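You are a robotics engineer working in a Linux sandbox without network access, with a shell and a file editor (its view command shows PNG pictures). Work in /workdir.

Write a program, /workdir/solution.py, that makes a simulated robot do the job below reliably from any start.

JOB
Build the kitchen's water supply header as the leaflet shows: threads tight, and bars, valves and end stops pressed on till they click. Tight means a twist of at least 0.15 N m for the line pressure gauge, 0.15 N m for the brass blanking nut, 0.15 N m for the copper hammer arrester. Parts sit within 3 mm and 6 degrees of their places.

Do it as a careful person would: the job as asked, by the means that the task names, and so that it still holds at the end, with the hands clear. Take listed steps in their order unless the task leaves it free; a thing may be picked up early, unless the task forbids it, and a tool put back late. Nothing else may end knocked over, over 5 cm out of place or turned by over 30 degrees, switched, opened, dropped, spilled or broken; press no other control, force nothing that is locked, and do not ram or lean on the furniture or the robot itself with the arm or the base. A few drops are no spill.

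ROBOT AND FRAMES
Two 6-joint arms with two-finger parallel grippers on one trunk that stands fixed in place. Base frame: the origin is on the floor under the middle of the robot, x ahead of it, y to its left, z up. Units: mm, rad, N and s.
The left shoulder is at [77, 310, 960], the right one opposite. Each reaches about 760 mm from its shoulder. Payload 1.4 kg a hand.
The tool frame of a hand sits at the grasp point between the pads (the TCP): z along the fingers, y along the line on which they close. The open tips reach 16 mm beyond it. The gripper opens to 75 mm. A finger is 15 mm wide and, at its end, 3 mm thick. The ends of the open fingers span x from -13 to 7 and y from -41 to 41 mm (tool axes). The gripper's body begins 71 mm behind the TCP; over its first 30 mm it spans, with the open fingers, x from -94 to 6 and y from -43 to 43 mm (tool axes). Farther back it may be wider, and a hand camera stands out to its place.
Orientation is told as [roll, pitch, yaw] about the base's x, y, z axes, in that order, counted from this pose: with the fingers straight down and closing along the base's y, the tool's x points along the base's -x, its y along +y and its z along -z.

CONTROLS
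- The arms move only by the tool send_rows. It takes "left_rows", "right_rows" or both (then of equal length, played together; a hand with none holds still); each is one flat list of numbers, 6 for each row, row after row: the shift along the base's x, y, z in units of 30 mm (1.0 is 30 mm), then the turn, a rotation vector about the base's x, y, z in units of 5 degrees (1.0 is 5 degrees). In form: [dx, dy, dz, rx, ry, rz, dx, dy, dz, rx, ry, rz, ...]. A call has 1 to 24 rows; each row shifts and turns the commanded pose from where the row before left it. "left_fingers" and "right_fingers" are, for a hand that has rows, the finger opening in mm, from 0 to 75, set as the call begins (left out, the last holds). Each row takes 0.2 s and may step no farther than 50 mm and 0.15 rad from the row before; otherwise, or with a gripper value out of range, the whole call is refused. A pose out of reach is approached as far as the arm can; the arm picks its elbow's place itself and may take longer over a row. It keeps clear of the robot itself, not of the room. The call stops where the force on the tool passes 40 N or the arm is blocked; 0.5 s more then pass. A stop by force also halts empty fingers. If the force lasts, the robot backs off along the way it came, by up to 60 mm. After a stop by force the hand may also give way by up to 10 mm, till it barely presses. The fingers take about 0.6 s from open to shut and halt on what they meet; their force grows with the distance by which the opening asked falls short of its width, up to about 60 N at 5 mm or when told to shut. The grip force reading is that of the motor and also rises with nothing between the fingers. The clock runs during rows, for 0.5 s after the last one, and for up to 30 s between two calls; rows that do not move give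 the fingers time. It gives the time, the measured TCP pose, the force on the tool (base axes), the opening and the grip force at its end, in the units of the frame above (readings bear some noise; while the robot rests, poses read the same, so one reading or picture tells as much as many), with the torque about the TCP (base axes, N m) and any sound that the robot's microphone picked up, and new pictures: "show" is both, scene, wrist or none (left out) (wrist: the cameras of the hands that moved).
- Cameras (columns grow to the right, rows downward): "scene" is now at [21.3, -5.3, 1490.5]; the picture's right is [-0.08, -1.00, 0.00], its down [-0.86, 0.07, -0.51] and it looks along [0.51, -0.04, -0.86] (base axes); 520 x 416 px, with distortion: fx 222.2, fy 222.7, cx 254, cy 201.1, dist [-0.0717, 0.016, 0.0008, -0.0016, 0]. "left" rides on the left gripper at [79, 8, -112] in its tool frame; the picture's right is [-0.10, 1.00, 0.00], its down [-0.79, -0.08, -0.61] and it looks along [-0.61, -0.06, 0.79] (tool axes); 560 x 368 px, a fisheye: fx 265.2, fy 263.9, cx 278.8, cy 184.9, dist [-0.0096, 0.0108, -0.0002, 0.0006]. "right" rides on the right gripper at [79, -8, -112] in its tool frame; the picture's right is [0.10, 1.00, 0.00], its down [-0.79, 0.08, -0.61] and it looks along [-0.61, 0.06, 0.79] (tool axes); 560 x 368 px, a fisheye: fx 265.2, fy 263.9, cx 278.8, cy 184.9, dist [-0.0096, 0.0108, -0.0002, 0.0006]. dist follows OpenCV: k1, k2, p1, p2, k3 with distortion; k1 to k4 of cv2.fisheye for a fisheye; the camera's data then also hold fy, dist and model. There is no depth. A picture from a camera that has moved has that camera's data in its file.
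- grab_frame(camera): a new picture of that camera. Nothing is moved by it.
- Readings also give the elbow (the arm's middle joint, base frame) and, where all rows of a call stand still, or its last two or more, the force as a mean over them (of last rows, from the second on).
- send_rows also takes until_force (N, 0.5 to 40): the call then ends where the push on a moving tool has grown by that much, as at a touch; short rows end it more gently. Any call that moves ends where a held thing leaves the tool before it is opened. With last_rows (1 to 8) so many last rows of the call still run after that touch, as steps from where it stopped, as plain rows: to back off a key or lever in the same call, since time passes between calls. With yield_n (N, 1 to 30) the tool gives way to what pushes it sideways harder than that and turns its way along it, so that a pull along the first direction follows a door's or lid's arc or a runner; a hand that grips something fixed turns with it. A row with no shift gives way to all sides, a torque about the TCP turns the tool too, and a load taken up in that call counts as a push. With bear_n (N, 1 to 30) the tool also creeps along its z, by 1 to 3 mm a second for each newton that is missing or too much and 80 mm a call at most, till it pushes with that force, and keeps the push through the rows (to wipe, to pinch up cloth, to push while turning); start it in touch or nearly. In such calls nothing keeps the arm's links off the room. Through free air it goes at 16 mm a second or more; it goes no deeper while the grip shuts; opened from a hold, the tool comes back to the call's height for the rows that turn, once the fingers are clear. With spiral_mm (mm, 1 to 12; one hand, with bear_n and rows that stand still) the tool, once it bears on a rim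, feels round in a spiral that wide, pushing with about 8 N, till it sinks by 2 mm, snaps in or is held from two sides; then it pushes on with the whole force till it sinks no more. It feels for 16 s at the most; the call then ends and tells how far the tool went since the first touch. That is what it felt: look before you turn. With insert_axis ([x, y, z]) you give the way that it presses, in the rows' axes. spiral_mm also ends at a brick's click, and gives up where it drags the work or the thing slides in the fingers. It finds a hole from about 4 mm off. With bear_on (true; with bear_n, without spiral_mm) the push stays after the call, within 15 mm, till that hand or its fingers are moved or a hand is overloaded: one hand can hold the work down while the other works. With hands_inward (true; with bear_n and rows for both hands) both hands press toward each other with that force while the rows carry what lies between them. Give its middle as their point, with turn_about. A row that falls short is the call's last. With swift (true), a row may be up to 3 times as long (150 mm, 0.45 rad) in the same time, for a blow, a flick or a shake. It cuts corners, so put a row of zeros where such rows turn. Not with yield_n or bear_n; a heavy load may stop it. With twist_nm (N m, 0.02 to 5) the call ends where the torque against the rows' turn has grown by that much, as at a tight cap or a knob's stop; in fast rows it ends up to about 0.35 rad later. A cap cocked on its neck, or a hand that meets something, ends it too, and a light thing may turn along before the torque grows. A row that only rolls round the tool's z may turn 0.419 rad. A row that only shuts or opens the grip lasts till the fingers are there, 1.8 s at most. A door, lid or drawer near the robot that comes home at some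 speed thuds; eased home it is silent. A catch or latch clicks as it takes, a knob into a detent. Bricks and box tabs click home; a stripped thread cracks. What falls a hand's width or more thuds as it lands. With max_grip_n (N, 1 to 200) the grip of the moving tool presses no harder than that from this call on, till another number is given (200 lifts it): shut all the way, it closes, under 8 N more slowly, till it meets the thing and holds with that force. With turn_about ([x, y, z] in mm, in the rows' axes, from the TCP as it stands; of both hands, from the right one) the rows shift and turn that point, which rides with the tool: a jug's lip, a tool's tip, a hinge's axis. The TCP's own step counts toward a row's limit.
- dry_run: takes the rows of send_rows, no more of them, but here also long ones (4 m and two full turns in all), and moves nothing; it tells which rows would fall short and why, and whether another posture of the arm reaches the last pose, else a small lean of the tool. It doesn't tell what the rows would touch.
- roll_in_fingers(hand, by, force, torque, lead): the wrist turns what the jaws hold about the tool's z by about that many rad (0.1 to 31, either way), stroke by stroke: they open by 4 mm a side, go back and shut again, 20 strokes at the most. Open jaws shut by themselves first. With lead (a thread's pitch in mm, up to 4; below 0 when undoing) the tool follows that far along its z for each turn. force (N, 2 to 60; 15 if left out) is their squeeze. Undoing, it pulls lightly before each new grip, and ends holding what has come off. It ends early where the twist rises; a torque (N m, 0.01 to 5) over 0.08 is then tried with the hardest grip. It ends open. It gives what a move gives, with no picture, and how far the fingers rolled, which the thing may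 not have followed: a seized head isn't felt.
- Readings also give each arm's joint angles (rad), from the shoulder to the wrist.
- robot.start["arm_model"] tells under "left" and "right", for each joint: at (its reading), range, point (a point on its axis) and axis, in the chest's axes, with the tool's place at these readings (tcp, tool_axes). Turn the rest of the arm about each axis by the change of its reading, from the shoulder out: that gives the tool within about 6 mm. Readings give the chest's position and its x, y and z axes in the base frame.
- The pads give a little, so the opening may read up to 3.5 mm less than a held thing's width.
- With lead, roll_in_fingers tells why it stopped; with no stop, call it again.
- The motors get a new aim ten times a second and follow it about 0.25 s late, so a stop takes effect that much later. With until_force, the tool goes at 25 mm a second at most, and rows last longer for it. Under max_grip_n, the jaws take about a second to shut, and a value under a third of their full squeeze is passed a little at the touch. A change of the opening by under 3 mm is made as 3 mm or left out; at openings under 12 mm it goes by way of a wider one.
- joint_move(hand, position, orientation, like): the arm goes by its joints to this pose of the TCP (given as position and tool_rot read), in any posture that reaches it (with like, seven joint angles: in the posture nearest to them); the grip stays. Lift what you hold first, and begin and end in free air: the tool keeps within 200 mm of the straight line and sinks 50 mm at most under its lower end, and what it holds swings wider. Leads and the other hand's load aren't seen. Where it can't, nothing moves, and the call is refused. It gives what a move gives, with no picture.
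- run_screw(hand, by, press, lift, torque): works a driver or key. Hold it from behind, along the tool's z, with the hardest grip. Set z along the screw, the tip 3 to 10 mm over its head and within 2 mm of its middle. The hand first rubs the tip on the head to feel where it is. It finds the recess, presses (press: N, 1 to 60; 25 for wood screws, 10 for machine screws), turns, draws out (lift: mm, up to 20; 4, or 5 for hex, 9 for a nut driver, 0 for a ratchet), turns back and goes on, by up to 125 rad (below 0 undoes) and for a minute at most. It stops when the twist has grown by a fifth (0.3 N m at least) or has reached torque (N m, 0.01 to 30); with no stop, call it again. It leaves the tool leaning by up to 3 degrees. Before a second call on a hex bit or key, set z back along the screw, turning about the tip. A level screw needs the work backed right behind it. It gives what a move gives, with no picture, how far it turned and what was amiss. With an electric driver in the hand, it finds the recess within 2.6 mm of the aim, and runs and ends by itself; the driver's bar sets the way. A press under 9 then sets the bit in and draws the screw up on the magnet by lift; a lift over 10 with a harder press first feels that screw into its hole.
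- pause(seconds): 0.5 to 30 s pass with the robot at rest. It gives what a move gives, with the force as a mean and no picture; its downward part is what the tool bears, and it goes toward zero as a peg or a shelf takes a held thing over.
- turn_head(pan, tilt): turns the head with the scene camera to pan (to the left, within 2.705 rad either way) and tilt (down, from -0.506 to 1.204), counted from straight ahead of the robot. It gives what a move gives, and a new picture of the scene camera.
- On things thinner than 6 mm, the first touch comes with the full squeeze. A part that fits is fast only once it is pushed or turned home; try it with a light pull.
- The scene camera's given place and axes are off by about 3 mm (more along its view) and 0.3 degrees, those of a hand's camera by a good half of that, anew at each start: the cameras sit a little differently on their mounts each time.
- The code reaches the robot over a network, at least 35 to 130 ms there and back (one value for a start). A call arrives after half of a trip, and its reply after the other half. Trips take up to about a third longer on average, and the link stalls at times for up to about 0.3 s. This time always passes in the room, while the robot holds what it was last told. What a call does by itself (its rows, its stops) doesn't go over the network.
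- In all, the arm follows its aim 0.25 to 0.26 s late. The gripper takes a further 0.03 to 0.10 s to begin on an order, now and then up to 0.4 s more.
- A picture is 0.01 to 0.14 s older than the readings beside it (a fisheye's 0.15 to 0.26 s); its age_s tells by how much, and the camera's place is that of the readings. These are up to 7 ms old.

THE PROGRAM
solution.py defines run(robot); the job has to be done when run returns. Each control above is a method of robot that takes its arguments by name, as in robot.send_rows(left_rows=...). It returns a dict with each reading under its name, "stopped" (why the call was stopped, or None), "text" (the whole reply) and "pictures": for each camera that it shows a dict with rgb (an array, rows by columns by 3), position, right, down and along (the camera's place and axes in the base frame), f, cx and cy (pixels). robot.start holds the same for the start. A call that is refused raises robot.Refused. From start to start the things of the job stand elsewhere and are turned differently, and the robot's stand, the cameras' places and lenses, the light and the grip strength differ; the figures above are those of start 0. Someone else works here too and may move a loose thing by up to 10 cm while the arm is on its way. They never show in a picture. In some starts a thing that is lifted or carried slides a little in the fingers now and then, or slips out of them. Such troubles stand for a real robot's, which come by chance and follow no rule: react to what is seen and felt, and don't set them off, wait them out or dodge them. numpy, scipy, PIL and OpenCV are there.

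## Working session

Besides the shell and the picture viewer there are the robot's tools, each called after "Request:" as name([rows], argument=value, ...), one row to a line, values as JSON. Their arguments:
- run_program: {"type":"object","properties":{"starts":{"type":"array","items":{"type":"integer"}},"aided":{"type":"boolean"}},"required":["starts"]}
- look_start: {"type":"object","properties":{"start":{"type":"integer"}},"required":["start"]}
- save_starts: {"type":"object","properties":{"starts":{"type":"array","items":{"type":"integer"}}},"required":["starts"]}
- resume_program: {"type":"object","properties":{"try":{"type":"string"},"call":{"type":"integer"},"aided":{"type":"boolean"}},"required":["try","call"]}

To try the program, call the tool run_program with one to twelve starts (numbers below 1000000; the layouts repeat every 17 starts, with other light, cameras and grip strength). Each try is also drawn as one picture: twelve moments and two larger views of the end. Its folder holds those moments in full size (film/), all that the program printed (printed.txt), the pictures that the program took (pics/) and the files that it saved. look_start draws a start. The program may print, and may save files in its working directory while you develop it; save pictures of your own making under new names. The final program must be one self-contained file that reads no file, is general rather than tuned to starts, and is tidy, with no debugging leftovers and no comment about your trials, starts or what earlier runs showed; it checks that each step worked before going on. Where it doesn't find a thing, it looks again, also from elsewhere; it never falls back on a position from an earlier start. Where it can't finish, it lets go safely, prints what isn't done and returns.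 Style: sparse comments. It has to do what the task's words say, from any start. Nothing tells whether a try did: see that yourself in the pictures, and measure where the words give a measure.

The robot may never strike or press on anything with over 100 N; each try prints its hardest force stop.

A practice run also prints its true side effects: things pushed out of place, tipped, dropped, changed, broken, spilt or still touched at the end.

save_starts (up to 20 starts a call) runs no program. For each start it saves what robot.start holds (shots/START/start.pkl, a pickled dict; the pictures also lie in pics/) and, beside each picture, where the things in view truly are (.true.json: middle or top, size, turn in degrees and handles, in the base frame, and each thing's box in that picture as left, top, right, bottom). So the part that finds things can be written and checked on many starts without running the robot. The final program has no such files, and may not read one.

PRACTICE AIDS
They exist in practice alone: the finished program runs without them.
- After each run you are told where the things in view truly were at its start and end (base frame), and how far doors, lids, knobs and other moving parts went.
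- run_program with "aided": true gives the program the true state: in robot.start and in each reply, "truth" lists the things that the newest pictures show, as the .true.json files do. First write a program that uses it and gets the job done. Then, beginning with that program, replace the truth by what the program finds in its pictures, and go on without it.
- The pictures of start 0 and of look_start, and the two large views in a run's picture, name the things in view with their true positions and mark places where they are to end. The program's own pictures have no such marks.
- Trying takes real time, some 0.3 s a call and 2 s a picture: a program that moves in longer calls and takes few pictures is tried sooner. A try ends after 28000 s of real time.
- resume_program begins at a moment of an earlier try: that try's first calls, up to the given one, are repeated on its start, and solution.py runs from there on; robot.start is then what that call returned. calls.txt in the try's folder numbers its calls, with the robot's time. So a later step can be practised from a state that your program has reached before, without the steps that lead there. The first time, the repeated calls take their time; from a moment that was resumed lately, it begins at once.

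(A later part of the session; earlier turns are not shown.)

```bash
cd /workdir; ls; wc -l src/*.py dev/*.py; cat src/a_base.py
```

```text
dev
pics
runs
shots
solution.py
src
start0
up.py
v
   201 src/a_base.py
   232 src/b_shapes.py
   345 src/c_world.py
   314 src/d_arm.py
   131 src/e_plan.py
   288 src/f_work.py
   275 src/g_find.py
   143 src/h_job.py
    54 dev/ba.py
    36 dev/cam.py
    15 dev/core.py
    29 dev/ex.py
    35 dev/fit2.py
    61 dev/fitdims.py
   132 dev/harness.py
    17 dev/jl.py
    49 dev/kfit.py
    28 dev/kin.py
    62 dev/sfm.py
     6 dev/sh.py
    20 dev/sheet.py
    53 dev/t1.py
    25 dev/t10.py
    15 dev/t2.py
     7 dev/t3.py
    26 dev/t4.py
    28 dev/t5.py
    28 dev/t6.py
    30 dev/t7.py
     6 dev/t8.py
    31 dev/t9.py
    30 dev/world.py
  2752 total
import copy
import itertools

import cv2
import numpy as np
from numpy.linalg import norm
from scipy.spatial import ConvexHull
from scipy.spatial.transform import Rotation

DEG = np.pi / 180
EX, EY, EZ = np.eye(3)
FINGERS_DOWN = np.diag([-1.0, 1.0, -1.0])


# ---------------------------------------------------------------- geometry

def unit(v):
    v = np.asarray(v, float)
    return v / (norm(v, axis=-1, keepdims=True) + 1e-12)


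def cross(a, b):
    a, b = np.asarray(a, float), np.asarray(b, float)
    return a[..., [1, 2, 0]] * b[..., [2, 0, 1]] - a[..., [2, 0, 1]] * b[..., [1, 2, 0]]


def skew(v):
    return np.array([[0, -v[2], v[1]], [v[2], 0, -v[0]], [-v[1], v[0], 0.0]])


def rot(w):
    return cv2.Rodrigues(np.array(w, float))[0]


def rotvec(R):
    return Rotation.from_matrix(R).as_rotvec()


def pose(p=(0, 0, 0), R=None):
    T = np.eye(4)
    T[:3, 3] = p
    if R is not None:
        T[:3, :3] = R
    return T


def inverse(T):
    return pose(-T[:3, :3].T @ T[:3, 3], T[:3, :3].T)


def apply(T, points):
    return np.asarray(points, float) @ T[:3, :3].T + T[:3, 3]


def nudged(T, step):
    return pose(T[:3, 3] + step[:3], rot(step[3:]) @ T[:3, :3])


def shifted(T, shift):
    return pose(T[:3, 3] + shift, T[:3, :3])


def difference(A, B):
    return np.r_[A[:3, 3] - B[:3, 3], rotvec(A[:3, :3] @ B[:3, :3].T)]


def lever(arm):
    """Carries a small shift and turn over to a point that lies `arm` away."""
    M = np.eye(6)
    M[:3, 3:] = -skew(arm)
    return M


def both(R):
    return np.kron(np.eye(2), R)


def upright(p, yaw=0.0):
    return pose(p, rot(EZ * yaw))


def heading(v):
    return np.arctan2(v[1], v[0])


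def wrap(angle, period=2 * np.pi):
    return (angle + period / 2) % period - period / 2


def angle_between(a, b):
    return np.arctan2(norm(cross(a, b)), np.dot(a, b))


def turn_onto(a, b):
    return rot(unit(cross(a, b)) * angle_between(a, b))


def tool_pose(p, yaw, tilt):
    return pose(p, rot(EZ * yaw) @ rot(-EY * tilt) @ FINGERS_DOWN)


def nearest_rotation(M):
    u, _, v = np.linalg.svd(np.array(M, float))
    return u @ v


class Lens:
    def __init__(self, picture):
        self.f = np.array([picture["f"], picture.get("fy", picture["f"])])
        self.c = np.array([picture["cx"], picture["cy"]])
        self.k = np.r_[picture.get("dist", []), np.zeros(5)]
        self.fisheye = picture.get("model") == "fisheye"

    def project(self, X):
        k = self.k
        if self.fisheye:
            r = np.hypot(X[..., 0], X[..., 1]) + 1e-9
            t = np.arctan2(r, X[..., 2])
            s = t * t
            t = t * (1 + s * (k[0] + s * (k[1] + s * (k[2] + s * k[3]))))
            return X[..., :2] * (t / r)[..., None] * self.f + self.c
        z = np.maximum(X[..., 2], 1e-3)
        x, y = np.clip(X[..., 0] / z, -2, 2), np.clip(X[..., 1] / z, -2, 2)
        s = x * x + y * y
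        g = 1 + s * (k[0] + s * (k[1] + s * k[4]))
        return np.stack([x * g + 2 * k[2] * x * y + k[3] * (s + 2 * x * x),
                         y * g + 2 * k[3] * x * y + k[2] * (s + 2 * y * y)], -1) * self.f + self.c

    def rays(self, uv):
        m = (uv - self.c) / self.f
        for _ in range(8):
            if self.fisheye:
                t = norm(m, axis=-1, keepdims=True) + 1e-9
                X = np.concatenate([m * np.sin(t) / t, np.cos(t)], -1)
            else:
                X = np.concatenate([m, np.ones_like(m[..., :1])], -1)
            m = m + (uv - self.project(X)) / self.f
        return unit(X)

    def slopes(self, X):
        return np.stack([self.project(X + 0.05 * e) - self.project(X - 0.05 * e) for e in np.eye(3)], -1) * 10


def camera_pose(picture):
    axes = np.array([picture["right"], picture["down"], picture["along"]], float).T
    return pose(picture["position"], nearest_rotation(axes))


class Chain:
    """Kinematics of one arm: a swivel, three parallel hinges, the wrist's yaw and its roll."""

    JOINTS = [0, 1, 3, 4, 5, 6]
    SQUARE = np.array([0, 90, 90, 0, 90, 0]) * DEG
    LINK_WEIGHTS = np.array([11.8, 9.8, 3.9, 3.9, 6.9])

    def __init__(self, start, side):
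        model = start["arm_model"][side]
        chest = np.array(start["chest position"], float)
        self.zero = self.start_q = np.array(model["at"])[self.JOINTS]
        self.low, self.high = np.array(model["range"])[self.JOINTS].T
        self.points = np.array(model["point"])[self.JOINTS] + chest
        self.axes = unit(np.array(model["axis"])[self.JOINTS])
        self.tool = self.start_tool = pose(model["tcp"] + chest, nearest_rotation(np.array(model["tool_axes"]).T))
        tool, J, p = self.forward(self.SQUARE)
        p[:, 1], p[5, 0] = p[0, 1], p[3, 0]
        self.zero, self.points, self.axes = self.SQUARE, p, np.round(J[3:].T)
        self.tool = pose([tool[0, 3], p[0, 1], tool[2, 3]], FINGERS_DOWN)

    def forward(self, q):
        R, t = np.eye(3), np.zeros(3)
        points, axes = np.empty((6, 3)), np.empty((6, 3))
        for i in range(6):
            points[i], axes[i] = R @ self.points[i] + t, R @ self.axes[i]
            Q = rot(axes[i] * (q[i] - self.zero[i]))
            R, t = Q @ R, Q @ (t - points[i]) + points[i]
        T = pose(t, R) @ self.tool
        return T, np.vstack([cross(axes, T[:3, 3] - points).T, axes.T]), points

    def gravity(self, q):
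        T, J, p = self.forward(q)
        centres = np.vstack([(p[1:4] + p[2:5]) / 2, p[5], apply(T, [-35, 0, -95])])
        moments = cross(centres[None] - p[:, None], -EZ) * self.LINK_WEIGHTS[None, :, None] / 1000
        return np.triu(np.einsum("ijk,ki->ij", moments, J[3:]), -1).sum(1)

    def solve(self, T):
        """Joint angles for one tool pose or many; the elbow is straight where a pose is too far off."""
        p = self.points
        R = T[..., :3, :3] @ FINGERS_DOWN
        wrist = T[..., :3, 3] + R @ ([p[3, 0], p[3, 1], p[4, 2]] - self.tool[:3, 3]) - p[0]
        swivel = np.arctan2(wrist[..., 1], wrist[..., 0])
        c, s = np.cos(swivel)[..., None], np.sin(swivel)[..., None]
        ahead, aside = c * R[..., 0, :] + s * R[..., 1, :], c * R[..., 1, :] - s * R[..., 0, :]
        pitch = np.arctan2(ahead[..., 2], R[..., 2, 2])
        shoulder, upper, fore, neck = (p[i, 0] - p[j, 0] - 1j * (p[i, 2] - p[j, 2]) for i, j in ((1, 0), (2, 1), (3, 2), (4, 3)))
        span = norm(wrist[..., :2], axis=-1) - 1j * wrist[..., 2] - shoulder - 1j * neck.imag * np.exp(1j * pitch)
        elbow = np.arccos(np.clip((abs(span) ** 2 - abs(upper) ** 2 - abs(fore) ** 2) / (2 * abs(upper * fore)), -1, 1))
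        second = elbow - np.angle(fore / upper)
        first = np.angle(span / (upper + fore * np.exp(1j * second)))
        turns = [swivel, first, second, wrap(pitch - first - second),
                 -np.arcsin(np.clip(aside[..., 2], -1, 1)), np.arctan2(aside[..., 0], aside[..., 1])]
        return self.SQUARE + np.stack(turns, -1) * self.axes.sum(1)
```

```bash
cd /workdir; cat src/b_shapes.py
```

```text
# ---------------------------------------------------------------- shapes of the things

ROW = 50
BENCH_HEIGHT = 740
PORTS = (-90, -30, 30, 90)
FITTINGS = {"red": ("valve", "valve", "nut", "arrester"), "blue": ("valve", "valve", "valve", "gauge")}
PAINTS = {
    "red": (165, 42, 38), "blue": (42, 76, 160), "green": (62, 80, 62), "wood": (175, 148, 112),
    "black": (36, 35, 36), "brass": (160, 115, 42), "copper": (150, 75, 35), "white": (205, 203, 200),
    "red bore": (70, 14, 12), "blue bore": (14, 26, 70), "grey": (130, 130, 125), "bench": (155, 122, 85),
    "brass bore": (80, 55, 22),
}
PAINT = {name: i for i, name in enumerate(PAINTS)}
METAL = np.isin(list(PAINTS), ["brass", "copper", "grey", "brass bore"])
ALONG_X = pose(R=rot(EY * np.pi / 2))
RING = np.array([rot(EZ * i * np.pi / 10)[:, 0] for i in range(20)])
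CLUSTER = np.vstack([np.zeros(3), RING[::5]])


def colour_features(rgb):
    r, g, b = np.moveaxis(np.log(np.asarray(rgb, np.float32) + 14), -1, 0)
    return np.stack([r - g, b - g, 0.15 * (r + g + b)], -1)


TINTS = colour_features(list(PAINTS.values()))


class Shape:
    """Convex solids, with points on their edges and on the axes of their round faces."""

    def __init__(self):
        self.solids, self.edges, self.barrels, self.parts, self.balls, self.marks = [], [], [], [], [], []

    def solid(self, corners, paint):
        planes = ConvexHull(corners).equations
        planes = planes[np.unique(np.round(planes, 3), axis=0, return_index=True)[1]]
        middle = (corners.min(0) + corners.max(0)) / 2
        self.solids.append((planes, PAINT[paint], middle, norm(corners - middle, axis=1).max()))
        self.parts.append(corners)

    def line(self, a, b, spacing=3.0):
        a, b = np.array(a, float), np.array(b, float)
        length = norm(b - a)
        if length > 3.5:
            count = int(np.clip(length / spacing - 0.2, 1, 24))
            self.edges += [np.r_[a + (b - a) * (i + 1) / (count + 1), unit(b - a)] for i in range(count)]

    def prism(self, outline, z0, z1, paint, inset=1.0):
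        low, high = (np.c_[outline * k, np.full(len(outline), z)] for k, z in ((1, z0), (inset, z1)))
        self.solid(np.vstack([low, high]), paint)
        for i in range(len(outline)):
            self.line(high[i - 1], high[i])
            self.line(low[i], high[i])
            if z1 - z0 > 3:
                self.line(low[i - 1], low[i])

    def box(self, x, y, z, paint):
        self.prism(np.array([[x[0], y[0]], [x[1], y[0]], [x[1], y[1]], [x[0], y[1]]], float), *z, paint)

    def hexagon(self, flats, z0, z1, paint, inset=1.0):
        a = (np.arange(6) + 0.5) * np.pi / 3
        self.prism(np.c_[np.cos(a), np.sin(a)] * flats / np.sqrt(3), z0, z1, paint, inset)

    def lathe(self, profile, paint, frame=np.eye(4), rims=None):
        self.solid(apply(frame, np.vstack([RING * r + EZ * z for z, r in profile])), paint)
        for i in range(len(profile)) if rims is None else rims:
            z, r = profile[i]
            self.edges += list(np.c_[apply(frame, RING * r + EZ * z), cross(EZ, RING) @ frame[:3, :3].T])
        for (z0, r0), (z1, r1) in zip(profile, profile[1:]):
            if r0 == r1 and z1 - z0 > 3:
                count = int(np.clip((z1 - z0) / 3 - 0.2, 1, 20))
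                self.barrels += [np.r_[apply(frame, EZ * z), frame[:3, 2], r0]
                                 for z in np.linspace(z0, z1, count + 2)[1:-1]]

    def mark(self, paint, points):
        """Points at which a picture from above shows this paint."""
        self.marks += [(PAINT[paint], point) for point in points]

    def done(self):
        self.edges, self.barrels = np.reshape(self.edges, (-1, 6)), np.reshape(self.barrels, (-1, 7))
        self.corners = np.vstack(self.parts)
        self.skin = self.edges[np.unique(np.round(self.edges[:, :3] / 6), axis=0, return_index=True)[1], :3]
        self.middle = (self.corners.min(0) + self.corners.max(0)) / 2
        self.reach = norm(self.corners - self.middle, axis=1).max()
        return self

    def outline(self, eye):
        centre, axis, radius = self.barrels[:, :3], self.barrels[:, 3:6], self.barrels[:, 6:]
        toward = eye - centre
        toward -= axis * (toward * axis).sum(1, keepdims=True)
        sine = np.minimum(radius / (norm(toward, axis=1, keepdims=True) + 1e-9), 1)
        front, side = unit(toward) * sine * radius, cross(axis, unit(toward)) * np.sqrt(1 - sine ** 2) * radius
        edges = [self.edges, np.c_[centre + front + side, axis], np.c_[centre + front - side, axis]]
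        for centre, radius in self.balls:
            sine, facing = min(radius / norm(eye - centre), 1), turn_onto(EZ, eye - centre)
            rim = (RING * np.sqrt(1 - sine ** 2) + EZ * sine) * radius
            edges.append(np.c_[centre + rim @ facing.T, cross(EZ, RING) @ facing.T])
        edges = np.vstack(edges)
        return edges[:, :3], edges[:, 3:]

    def cast(self, eye, rays):
        depth, paint = np.full(len(rays), np.inf), np.full(len(rays), -1)
        for planes, colour, middle, reach in self.solids:
            toward = middle - eye
            near = np.flatnonzero(rays @ toward > np.sqrt(max(toward @ toward - reach ** 2, 0)) - 1e-6
                                  if toward @ toward > reach ** 2 else np.ones(len(rays)))
            if len(near):
                closing = rays[near] @ planes[:, :3].T
                t = -(planes[:, :3] @ eye + planes[:, 3]) / np.where(closing == 0, 1e-12, closing)
                enter, leave = np.where(closing < 0, t, 0).max(1), np.where(closing >= 0, t, np.inf).min(1)
                hit = (enter < leave) & (enter < depth[near])
                depth[near[hit]], paint[near[hit]] = enter[hit], colour
        return depth, paint

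    def distance(self, points):
        return np.min([(points @ planes[:, :3].T + planes[:, 3]).max(-1) for planes, *_ in self.solids], 0)


def board_shape():
    s = Shape()
    s.box((-104.2, 104.2), (-170.2, 170.2), (-16, 0), "wood")
    for x, paint in ((ROW, "red"), (-ROW, "blue")):
        s.box((x - 9.8, x + 9.8), (-100, 100), (0, 0.2), paint)
        s.mark(paint, [(x, y, 0) for y in (0, -92, -45, 45, 92)])
        for end in (1, -1):
            for wall in (1, -1):
                s.box((x + wall * 14.8, x + wall * 18.9), (end * 112.6, end * 130), (0, 29.5), "black")
            s.box((x - 14.8, x + 14.8), (end * 112.6, end * 136.8), (0, 7.1), "black")
            s.box((x - 18.2, x + 18.2), (end * 136.8, end * 139.5), (0, 12.1), "black")
    return s.done()


def bar_shape(paint):
    s = Shape()
    s.box((-134.7, 134.7), (-13.4, 13.4), (0, 27.7), paint)
    s.lathe([(-156.5, 7.1), (-134.7, 7.1)], "brass", shifted(ALONG_X, EZ * 13.9))
    for x, fitting in zip(PORTS, FITTINGS[paint]):
        if fitting == "valve":
            s.lathe([(27.7, 7.8), (44.1, 7.8), (45.6, 6.3)], "copper", pose(EX * x), rims=(0, 2))
        else:
            s.lathe([(27.7, 7.5), (39.2, 7.5)], "brass", pose(EX * x))
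    s.mark(paint, [(x, 0, 20) for x in (0, -120, -60, 60, 120)])
    s.mark("brass", [(-146, 0, 14)])
    return s.done()


def valve_shape(paint):
    s = Shape()
    s.lathe([(0, 13), (58, 13)], paint)
    s.lathe([(1.5, 13.1), (6, 13.1)], "brass", rims=(1,))
    s.lathe([(52, 13.1), (56.5, 13.1)], "brass", rims=(0,))
    s.lathe([(-0.1, 7.8), (0, 7.8)], paint + " bore", rims=(0,))
    s.lathe([(58, 7.8), (58.1, 7.8)], paint + " bore", rims=(1,))
    s.lathe([(12, 3.5), (18.4, 3.5)], "brass", shifted(ALONG_X, EZ * 29), rims=())
    s.box((18.4, 25), (-3.3, 3.3), (13.8, 44.3), "black")
    s.mark(paint, [(0, y, z) for y in (0, -7, 7) for z in (29, 13, 45)])
    return s.done()


def pipe_shape(paint):
    s = Shape()
    s.lathe([(0, 7.7), (75, 7.7)], paint)
    s.lathe([(21.1, 7.8), (24.5, 7.8)], "black")
    s.lathe([(-0.1, 5.8), (0, 5.8)], paint + " bore", rims=(0,))
    s.lathe([(75, 5.8), (75.1, 5.8)], paint + " bore", rims=(1,))
    s.mark(paint, [(0, 0, z) for z in (37, 10, 52, 67)])
    return s.done()


def stop_shape():
    s = Shape()
    s.lathe([(0, 12.25), (3.9, 12.25)], "grey", rims=(0,))
    s.lathe([(3.9, 12.3), (22.8, 12.3), (26, 9.5)], "brass")
    s.lathe([(-0.1, 7.7), (0, 7.7)], "brass bore", rims=(0,))
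    s.mark("brass", CLUSTER * 7 + EZ * 15)
    return s.done()


def nut_shape():
    s = Shape()
    s.hexagon(25.15, 0, 21, "brass")
    s.hexagon(25.15, 21, 22.9, "brass", inset=0.87)
    s.lathe([(-0.1, 7.7), (0, 7.7)], "brass bore", rims=(0,))
    s.mark("brass", CLUSTER * 7 + EZ * 13)
    return s.done()


def gauge_shape():
    s = Shape()
    s.hexagon(25.1, 0, 14.1, "brass")
    s.lathe([(14.1, 6.8), (27.4, 6.8)], "brass", rims=())
    s.lathe([(27.4, 24.65), (48.1, 24.65)], "black")
    s.lathe([(48.1, 22.25), (48.3, 22.25)], "white", rims=(1,))
    s.mark("white", CLUSTER * 13 + EZ * 48)
    return s.done()


def arrester_shape():
    s = Shape()
    s.hexagon(25.1, 0, 14.75, "brass")
    dome = [(91.5 + 12.33 * np.sin(a), 12.33 * np.cos(a)) for a in np.radians([0, 25, 50, 75])]
    s.lathe([(14.75, 12.33)] + dome, "copper", rims=(0,))
    s.balls.append((EZ * 91.5, 12.33))
    s.mark("copper", [(0, 0, z) for z in (52, 30, 72, 92)])
    return s.done()


def tray_shape(racked):
    s = Shape()
    s.box((-140, 140), (-90, 90), (-9.2, 0), "green")
    if racked:
        s.box((-134.8, 134.8), (51.2, 84.8), (0, 19), "wood")
    for x in np.linspace(-112, 112, 5) if racked else (-84, 0, 84):
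        s.lathe([(0, 6.1), (9.4, 6.1)], "wood", pose([x, 2 if racked else -2, 0]), rims=(1,))
    s.mark("green", itertools.product((-28, -130, -84, 28, 84, 130), (30, -30, -45), [0]))
    return s.done()


SHAPES = dict(bar=bar_shape, valve=valve_shape, pipe=pipe_shape, stop=stop_shape, nut=nut_shape,
              gauge=gauge_shape, arrester=arrester_shape)


def hand_shape(gap):
    """The hand with some room to spare, for what it hides in a picture."""
    s = Shape()
    for side in (1, -1):
        y = gap / 2
        tip = [[x, y + t, 18] for x in (8.5, -6) for t in (-0.8, 3.5)]
        root = [[x, y + t, z] for x in (10, -80) for t in (-0.8, 30) for z in (-50, -72)]
        s.solid(np.array(tip + root) * [1, side, 1], "black")
    s.solid(np.array(list(itertools.product((12, -94), (-50, 50), (-62, -160)))), "black")
    return s.done()
```

```bash
cd /workdir; cat src/c_world.py
```

```text
# ---------------------------------------------------------------- seeing

def spd_inverse(M):
    scale = 1 / np.sqrt(np.diag(M))
    scale = scale[:, None] * scale[None]
    return np.linalg.inv(M * scale) * scale


def spread(mm, degrees):
    return np.diag(np.r_[np.broadcast_to(mm, 3), np.broadcast_to(degrees, 3) * DEG] ** 2)


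def sample(image, uv):
    flat = uv.reshape(-1, uv.shape[-2], 2).astype(np.float32)
    out = cv2.remap(image, flat, None, cv2.INTER_LINEAR, borderMode=cv2.BORDER_REPLICATE)
    return out.reshape(uv.shape[:-1] + (-1,))


class Angles:
    """Six uncertain joint angles."""

    def __init__(self, value=np.zeros(6)):
        self.value = value

    def move(self, step):
        self.value = self.value + step


class Frame:
    """An uncertain pose."""

    def __init__(self, T):
        self.value = T

    def move(self, step):
        self.value = nudged(self.value, step)


class Stance:
    """An arm at rest: its readings, and how the true joints differ from them."""

    def __init__(self, arm, q, gap, slack):
        self.arm, self.q, self.gap, self.slack = arm, q, gap, slack
        self.known = None

    def carry(self, frame):
        """Pose of a frame that rides on the tool, and its slopes against each unknown."""
        q = self.q + self.arm.offsets.value + self.slack.value
        if self.known is None or (self.known[0] != q).any():
            self.known = (q, *self.arm.chain.forward(q))
        _, tool, J, _ = self.known
        base = self.arm.base.value
        tool = base @ shifted(tool, -self.arm.chain.points[0])
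        T = tool @ frame.value
        J = lever(T[:3, 3] - tool[:3, 3]) @ both(base[:3, :3]) @ J
        return T, [(self.arm.offsets, J), (self.slack, J), (frame, both(tool[:3, :3])),
                   (self.arm.base, lever(T[:3, 3] - base[:3, 3]))]

    def tool(self):
        return self.carry(Frame(np.eye(4)))[0]


class Thing:
    def __init__(self, kind, colour, shape, frame=None, holder=None):
        self.kind, self.colour, self.shape, self.frame, self.holder = kind, colour, shape, frame, holder
        self.name = f"{colour} {kind}".strip()

    @property
    def T(self):
        return self.holder.stance.carry(self.frame)[0] if self.holder else self.frame.value

    @property
    def p(self):
        return self.T[:3, 3]


class Shot:
    def __init__(self, picture, mount, arm, stances):
        self.lens, self.mount, self.arm, self.stances = Lens(picture), mount, arm, stances
        self.rgb = np.ascontiguousarray(np.asarray(picture["rgb"], np.uint8)[..., :3])
        self.blurs = {}

    def camera(self):
        if self.arm:
            return self.stances[self.arm].carry(self.mount)
        return self.mount.value, [(self.mount, np.eye(6))]

    def relative(self, frame, holder):
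        """Pose of a frame as the camera sees it, and its slopes against each unknown."""
        C, camera_slopes = self.camera()
        T, slopes = self.stances[holder].carry(frame) if holder else (frame.value, [(frame, np.eye(6))])
        turn = both(C[:3, :3].T)
        back = -turn @ lever(T[:3, 3] - C[:3, 3])
        return inverse(C) @ T, [(u, turn @ J) for u, J in slopes] + [(u, back @ J) for u, J in camera_slopes]

    def tints(self, uv, blur):
        if blur not in self.blurs:
            smooth = cv2.GaussianBlur(colour_features(self.rgb), (0, 0), blur)
            self.blurs[blur] = np.clip(smooth * 48 + 128.5, 0, 255).astype(np.uint8)
        return (sample(self.blurs[blur], uv).astype(np.float32) - 128) / 48

    def shows(self, uv, margin=4):
        size = np.array(self.rgb.shape[1::-1])
        inside = ((uv > margin) & (uv < size - 1 - margin)).all(-1)
        return inside & (norm(uv - size / 2, axis=-1) < 0.51 * size[0]) if self.lens.fisheye else inside


class Outline:
    """The edges of a thing that a shot should show, with the paints on their two sides."""

    def __init__(self, shot, thing, scenery, reach=1.5):
        self.shot, self.thing = shot, thing
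        self.T, self.slopes = shot.relative(thing.frame, thing.holder)
        points, along = thing.shape.outline(inverse(self.T)[:3, 3])
        X = apply(self.T, points)
        uv = shot.lens.project(X)
        keep = shot.shows(uv) & (X[:, 2] > 5)
        X, uv, along = X[keep], uv[keep], along[keep] @ self.T[:3, :3].T
        optics = shot.lens.slopes(X)
        along = np.einsum("nij,nj->ni", optics, along)
        normal = unit(along) @ np.array([[0, 1], [-1, 0]])
        rays = np.vstack([unit(X), shot.lens.rays(np.vstack([uv - reach * normal, uv + reach * normal]))])
        own, paint = self.cast(thing.shape, self.T, rays)
        depth, clear = own.copy(), np.ones(len(rays), bool)
        far = np.tile(norm(X, axis=1), 3)
        toward = unit(apply(self.T, thing.shape.middle))
        cone = np.arccos(np.clip(rays @ toward, -1, 1)).max(initial=0)
        for other, shape, T in scenery:
            middle = apply(T, shape.middle)
            if other is thing or (norm(middle) > shape.reach and
                                  angle_between(middle, toward) > cone + np.arcsin(shape.reach / norm(middle))):
                continue
            t, colour = self.cast(shape, T, rays)
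            paint, depth = np.where(t < depth, colour, paint), np.minimum(t, depth)
            clear &= t > far - 2.5
        paint = np.where(paint < 0, PAINT["bench"], paint).reshape(3, -1)
        mine = (np.isfinite(own) & (own <= depth)).reshape(3, -1)
        free = (own > far - 1.2).reshape(3, -1)[0] & (mine[1] | mine[2])
        telling = (paint[1] != paint[2]) | METAL[paint[1]]
        keep = free & telling & clear.reshape(3, -1).all(0) & (norm(along, axis=1) * far[:len(X)] > 0.15 * shot.lens.f[0])
        cells = np.c_[np.floor(uv / 2), np.floor(wrap(np.arctan2(*normal.T), np.pi) / 0.8)]
        first = np.flatnonzero(keep)[np.unique(cells[keep], axis=0, return_index=True)[1]]
        self.X, self.uv, self.normal, self.paints = X[first], uv[first], normal[first], paint[1:, first]
        self.outward = (mine[1] * 1.0 - mine[2])[first]
        self.contrast = TINTS[self.paints[1]] - TINTS[self.paints[0]]
        self.shiny = METAL[self.paints].any(0)
        self.optics = np.concatenate([optics[first], cross((self.X - self.T[:3, 3])[:, None], optics[first])], 2)
        self.J = np.einsum("ni,nij->nj", self.normal, self.optics)

    @staticmethod
    def cast(shape, T, rays):
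        return shape.cast(inverse(T)[:3, 3], rays @ T[:3, :3])

    def agreement(self, step):
        """How well colour steps across the edges match the expected ones, from 0 to 1."""
        want, size = norm(self.contrast, axis=1) + 1e-6, norm(step, axis=-1) + 1e-6
        along = (step * self.contrast).sum(-1) / want
        match = np.clip(2.5 * along / (want + 0.15), 0, 1) * np.clip(2 * along / size - 0.6, 0, 1)
        return np.maximum(match, np.where(self.shiny, 0.45, 0.08) * np.clip(size / 0.3, 0, 1))

    def scores(self, twists, width):
        pick = self.uv + np.einsum("nij,kj->kni", self.optics, twists)
        after, before = (self.shot.tints(pick + k * width * self.normal, 0.45 * width) for k in (1, -1))
        return self.agreement(after - before).sum(1)

    def find_edges(self, span):
        offsets = np.arange(-span - 2, span + 2.01, 0.5)
        line = self.uv + offsets[:, None, None] * self.normal
        aside = self.normal[:, ::-1] * [1, -1]
        rgb = sum(sample(self.shot.rgb, line + k * aside).astype(np.float32) for k in (-1, 0, 1)) / 3
        rgb = cv2.GaussianBlur(rgb, (1, 5), sigmaX=0, sigmaY=1.0)
        sharp, tint = norm(rgb[2:] - rgb[:-2], axis=2), colour_features(rgb)
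        before, here, after = sharp[2:-4], sharp[3:-3], sharp[4:-2]
        weight = self.agreement(tint[7:-1] - tint[1:-7]) * (here > before) * (here >= after) * np.clip(here / 6, 0, 1)
        weight *= np.sqrt(here / (cv2.dilate(here, np.ones((9, 1), np.uint8)) + 1e-6))
        place = offsets[4:-4, None] + 0.25 * (before - after) / np.minimum(before - 2 * here + after, -1e-6)
        best = np.argsort(-weight, axis=0)[:3]
        self.found, self.weight = np.take_along_axis(place, best, 0), np.take_along_axis(weight, best, 0)

    def pull(self, twist, doubt):
        """Normal equations for the thing's pose, from the edges found near the outline after this twist."""
        variance = 0.3 ** 2 + doubt
        off = self.found - self.J @ twist
        likely = self.weight * np.exp(-0.5 * off ** 2 / (variance + 0.35 ** 2))
        share = likely / (likely.sum(0) + 0.12)
        self.held = share.sum(0)
        off = (share * off).sum(0) / (self.held + 1e-9)
        w = self.held / variance
        # Blur widens a whole outline and shading shifts it; such errors don't average out along it.
        A = np.c_[self.J, 0.35 * self.outward, 0.12 * self.normal, off]
        M = A.T @ (A * w[:, None])
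        M = M - M[:, 6:9] @ np.linalg.solve(M[6:9, 6:9] + np.eye(3), M[6:9])
        return M[:6, :6], M[:6, 9]


class Sighting:
    def __init__(self, outline, twist):
        self.shot, self.thing = outline.shot, outline.thing
        self.frame, self.holder = self.thing.frame, self.thing.holder
        self.T = nudged(outline.T, twist)
        self.H, self.g = outline.pull(twist, 0)
        self.count, self.held = len(outline.uv), outline.held.sum()


def quality(sightings):
    return sum(s.held for s in sightings) / (sum(s.count for s in sightings) + 4)


class World:
    """A joint estimate of the arms' errors, the cameras' mounts and the poses of all things."""

    def __init__(self):
        self.unknowns, self.things, self.sightings = [], [], []
        self.info, self.away, self.covariance = np.zeros((0, 0)), np.zeros(0), None
        self.random = np.random.default_rng(0)

    def rows(self, unknowns):
        return np.concatenate([6 * self.unknowns.index(u) + np.arange(6) for u in unknowns])

    def add(self, unknown, noise, links=()):
        """Takes in an unknown that is a sum of linked ones and of this noise."""
        self.unknowns.append(unknown)
        self.info, self.away = np.pad(self.info, (0, 6)), np.pad(self.away, (0, 6))
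        rows = self.rows([unknown] + [u for u, _ in links])
        A = np.hstack([np.eye(6)] + [-M for _, M in links])
        np.add.at(self.info, np.ix_(rows, rows), A.T @ spd_inverse(noise) @ A)
        self.away[-6:] = -A @ self.away[rows]
        self.covariance = None
        return unknown

    def normal_equations(self):
        H, g = self.info.copy(), -self.info @ self.away
        for s in self.sightings:
            T, slopes = s.shot.relative(s.frame, s.holder)
            rows, G = self.rows([u for u, _ in slopes]), np.hstack([J for _, J in slopes])
            np.add.at(H, np.ix_(rows, rows), G.T @ s.H @ G)
            np.add.at(g, rows, G.T @ (s.g - s.H @ difference(T, s.T)))
        return H, g

    def relax(self, rounds=2):
        for _ in range(rounds):
            H, g = self.normal_equations()
            self.covariance = spd_inverse(H)
            step = self.covariance @ g
            self.away = self.away + step
            for unknown, part in zip(self.unknowns, step.reshape(-1, 6)):
                unknown.move(part)

    def doubt(self, unknowns):
        if self.covariance is None:
            self.covariance = spd_inverse(self.normal_equations()[0])
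        rows = self.rows(unknowns)
        return self.covariance[np.ix_(rows, rows)]

    def settle(self, needed):
        """Folds the sightings into the estimate and forgets the unknowns that are no longer needed."""
        needed = [u for u in self.unknowns if u in needed]
        self.covariance = self.doubt(needed)
        self.unknowns, self.sightings = needed, []
        self.info, self.away = spd_inverse(self.covariance), np.zeros(6 * len(needed))

    def scenery(self, shot, also=()):
        to_camera = inverse(shot.camera()[0])
        items = [(t, t.shape, shot.relative(t.frame, t.holder)[0]) for t in dict.fromkeys([*self.things, *also])]
        return items + [(None, stance.arm.cover(stance.gap), to_camera @ stance.tool()) for stance in shot.stances.values()]

    def outlines(self, shots, things, reach=1.5, least=5):
        found = []
        for shot in shots:
            scenery = self.scenery(shot, things)
            for thing, shape, T in scenery:
                middle = apply(T, shape.middle)
                if thing in things and (norm(middle) < 2 * shape.reach or middle[2] > 0 and shot.shows(
                        shot.lens.project(middle), -shot.lens.f[0] * shape.reach / norm(middle))):
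                    outline = Outline(shot, thing, scenery, reach)
                    if len(outline.uv) >= least:
                        found.append(outline)
        return found

    @staticmethod
    def gains(outline, unknowns):
        G = np.zeros((6, len(unknowns), 6))
        for u, J in outline.slopes:
            G[:, unknowns.index(u)] += J
        return G.reshape(6, -1)

    def match(self, shots, things, widths=(), rounds=2):
        """Fits the things' outlines to the shots, after a search at these blurs. Leaves the estimate as it was."""
        unknowns = list(dict.fromkeys(u for s in shots for t in things for u, _ in s.relative(t.frame, t.holder)[1]))
        values = [u.value for u in unknowns]
        covariance = self.doubt(unknowns)
        info, moved, sightings = spd_inverse(covariance), np.zeros(len(covariance)), []

        def advance(step):
            moved[:] += step
            for u, part in zip(unknowns, step.reshape(-1, 6)):
                u.move(part)

        for width in widths:
            outlines = self.outlines(shots, things, min(width, 2.0))
            if outlines:
                step, covariance = self.search(outlines, unknowns, covariance, info, moved, width)
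                advance(step)
        for turn in range(rounds):
            outlines = self.outlines(shots, things)
            gains = [self.gains(o, unknowns) for o in outlines]
            doubts = [np.minimum(np.einsum("ni,ij,nj->n", o.J, G @ covariance @ G.T, o.J), 9 / 9 ** turn)
                      for o, G in zip(outlines, gains)]
            for o, doubt in zip(outlines, doubts):
                o.find_edges(np.clip(np.ceil(2.5 * np.sqrt(doubt.max())), 3, 7))
            step = np.zeros(len(moved))
            for cooling in (1, 1, 0.4, 0.15, 0.05, 0, 0)[3 * (turn > 0):]:
                H, g = info.copy(), -info @ (moved + step)
                for o, G, doubt in zip(outlines, gains, doubts):
                    own_H, own_g = o.pull(G @ step, cooling * doubt)
                    H, g = H + G.T @ own_H @ G, g + G.T @ own_g
                step += spd_inverse(H) @ g
            sightings = [Sighting(o, G @ step) for o, G in zip(outlines, gains)]
            advance(step)
        for u, value in zip(unknowns, values):
            u.value = value
        return sightings

    def search(self, outlines, unknowns, covariance, info, moved, width):
        """Tries many poses within the doubt, and narrows it around the best."""
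        gains = [self.gains(o, unknowns) for o in outlines]
        root = np.linalg.cholesky(covariance)
        seen = sum(root.T @ G.T @ o.J.T @ o.J @ G @ root for o, G in zip(outlines, gains))
        count = sum(len(o.uv) for o in outlines)
        sizes, ways = np.linalg.eigh(seen / count)
        sizes, ways = np.sqrt(np.maximum(sizes, 1e-9)) / width, root @ ways
        wide = sizes > 0.25
        best, scale = np.zeros(wide.sum()), np.ones(wide.sum())
        for tries in (int(np.clip(60 * np.prod(1 + 2 * sizes[wide]), 100, 4000)), 200) if wide.any() else ():
            z = best + self.random.normal(size=(tries, len(best))) * scale * (np.arange(tries) > 0)[:, None]
            steps = z @ ways[:, wide].T
            score = sum(o.scores(steps @ G.T, width) for o, G in zip(outlines, gains)) / count
            score -= 0.004 * np.einsum("ki,ki->k", (moved + steps) @ info, moved + steps)
            best, scale = z[score.argmax()], np.minimum(1, 0.5 / sizes[wide])
        narrow = ways * np.minimum(1, 0.7 / sizes)
        return ways[:, wide] @ best, narrow @ narrow.T

    def accept(self, sightings):
        self.sightings += sightings
        self.relax()
```

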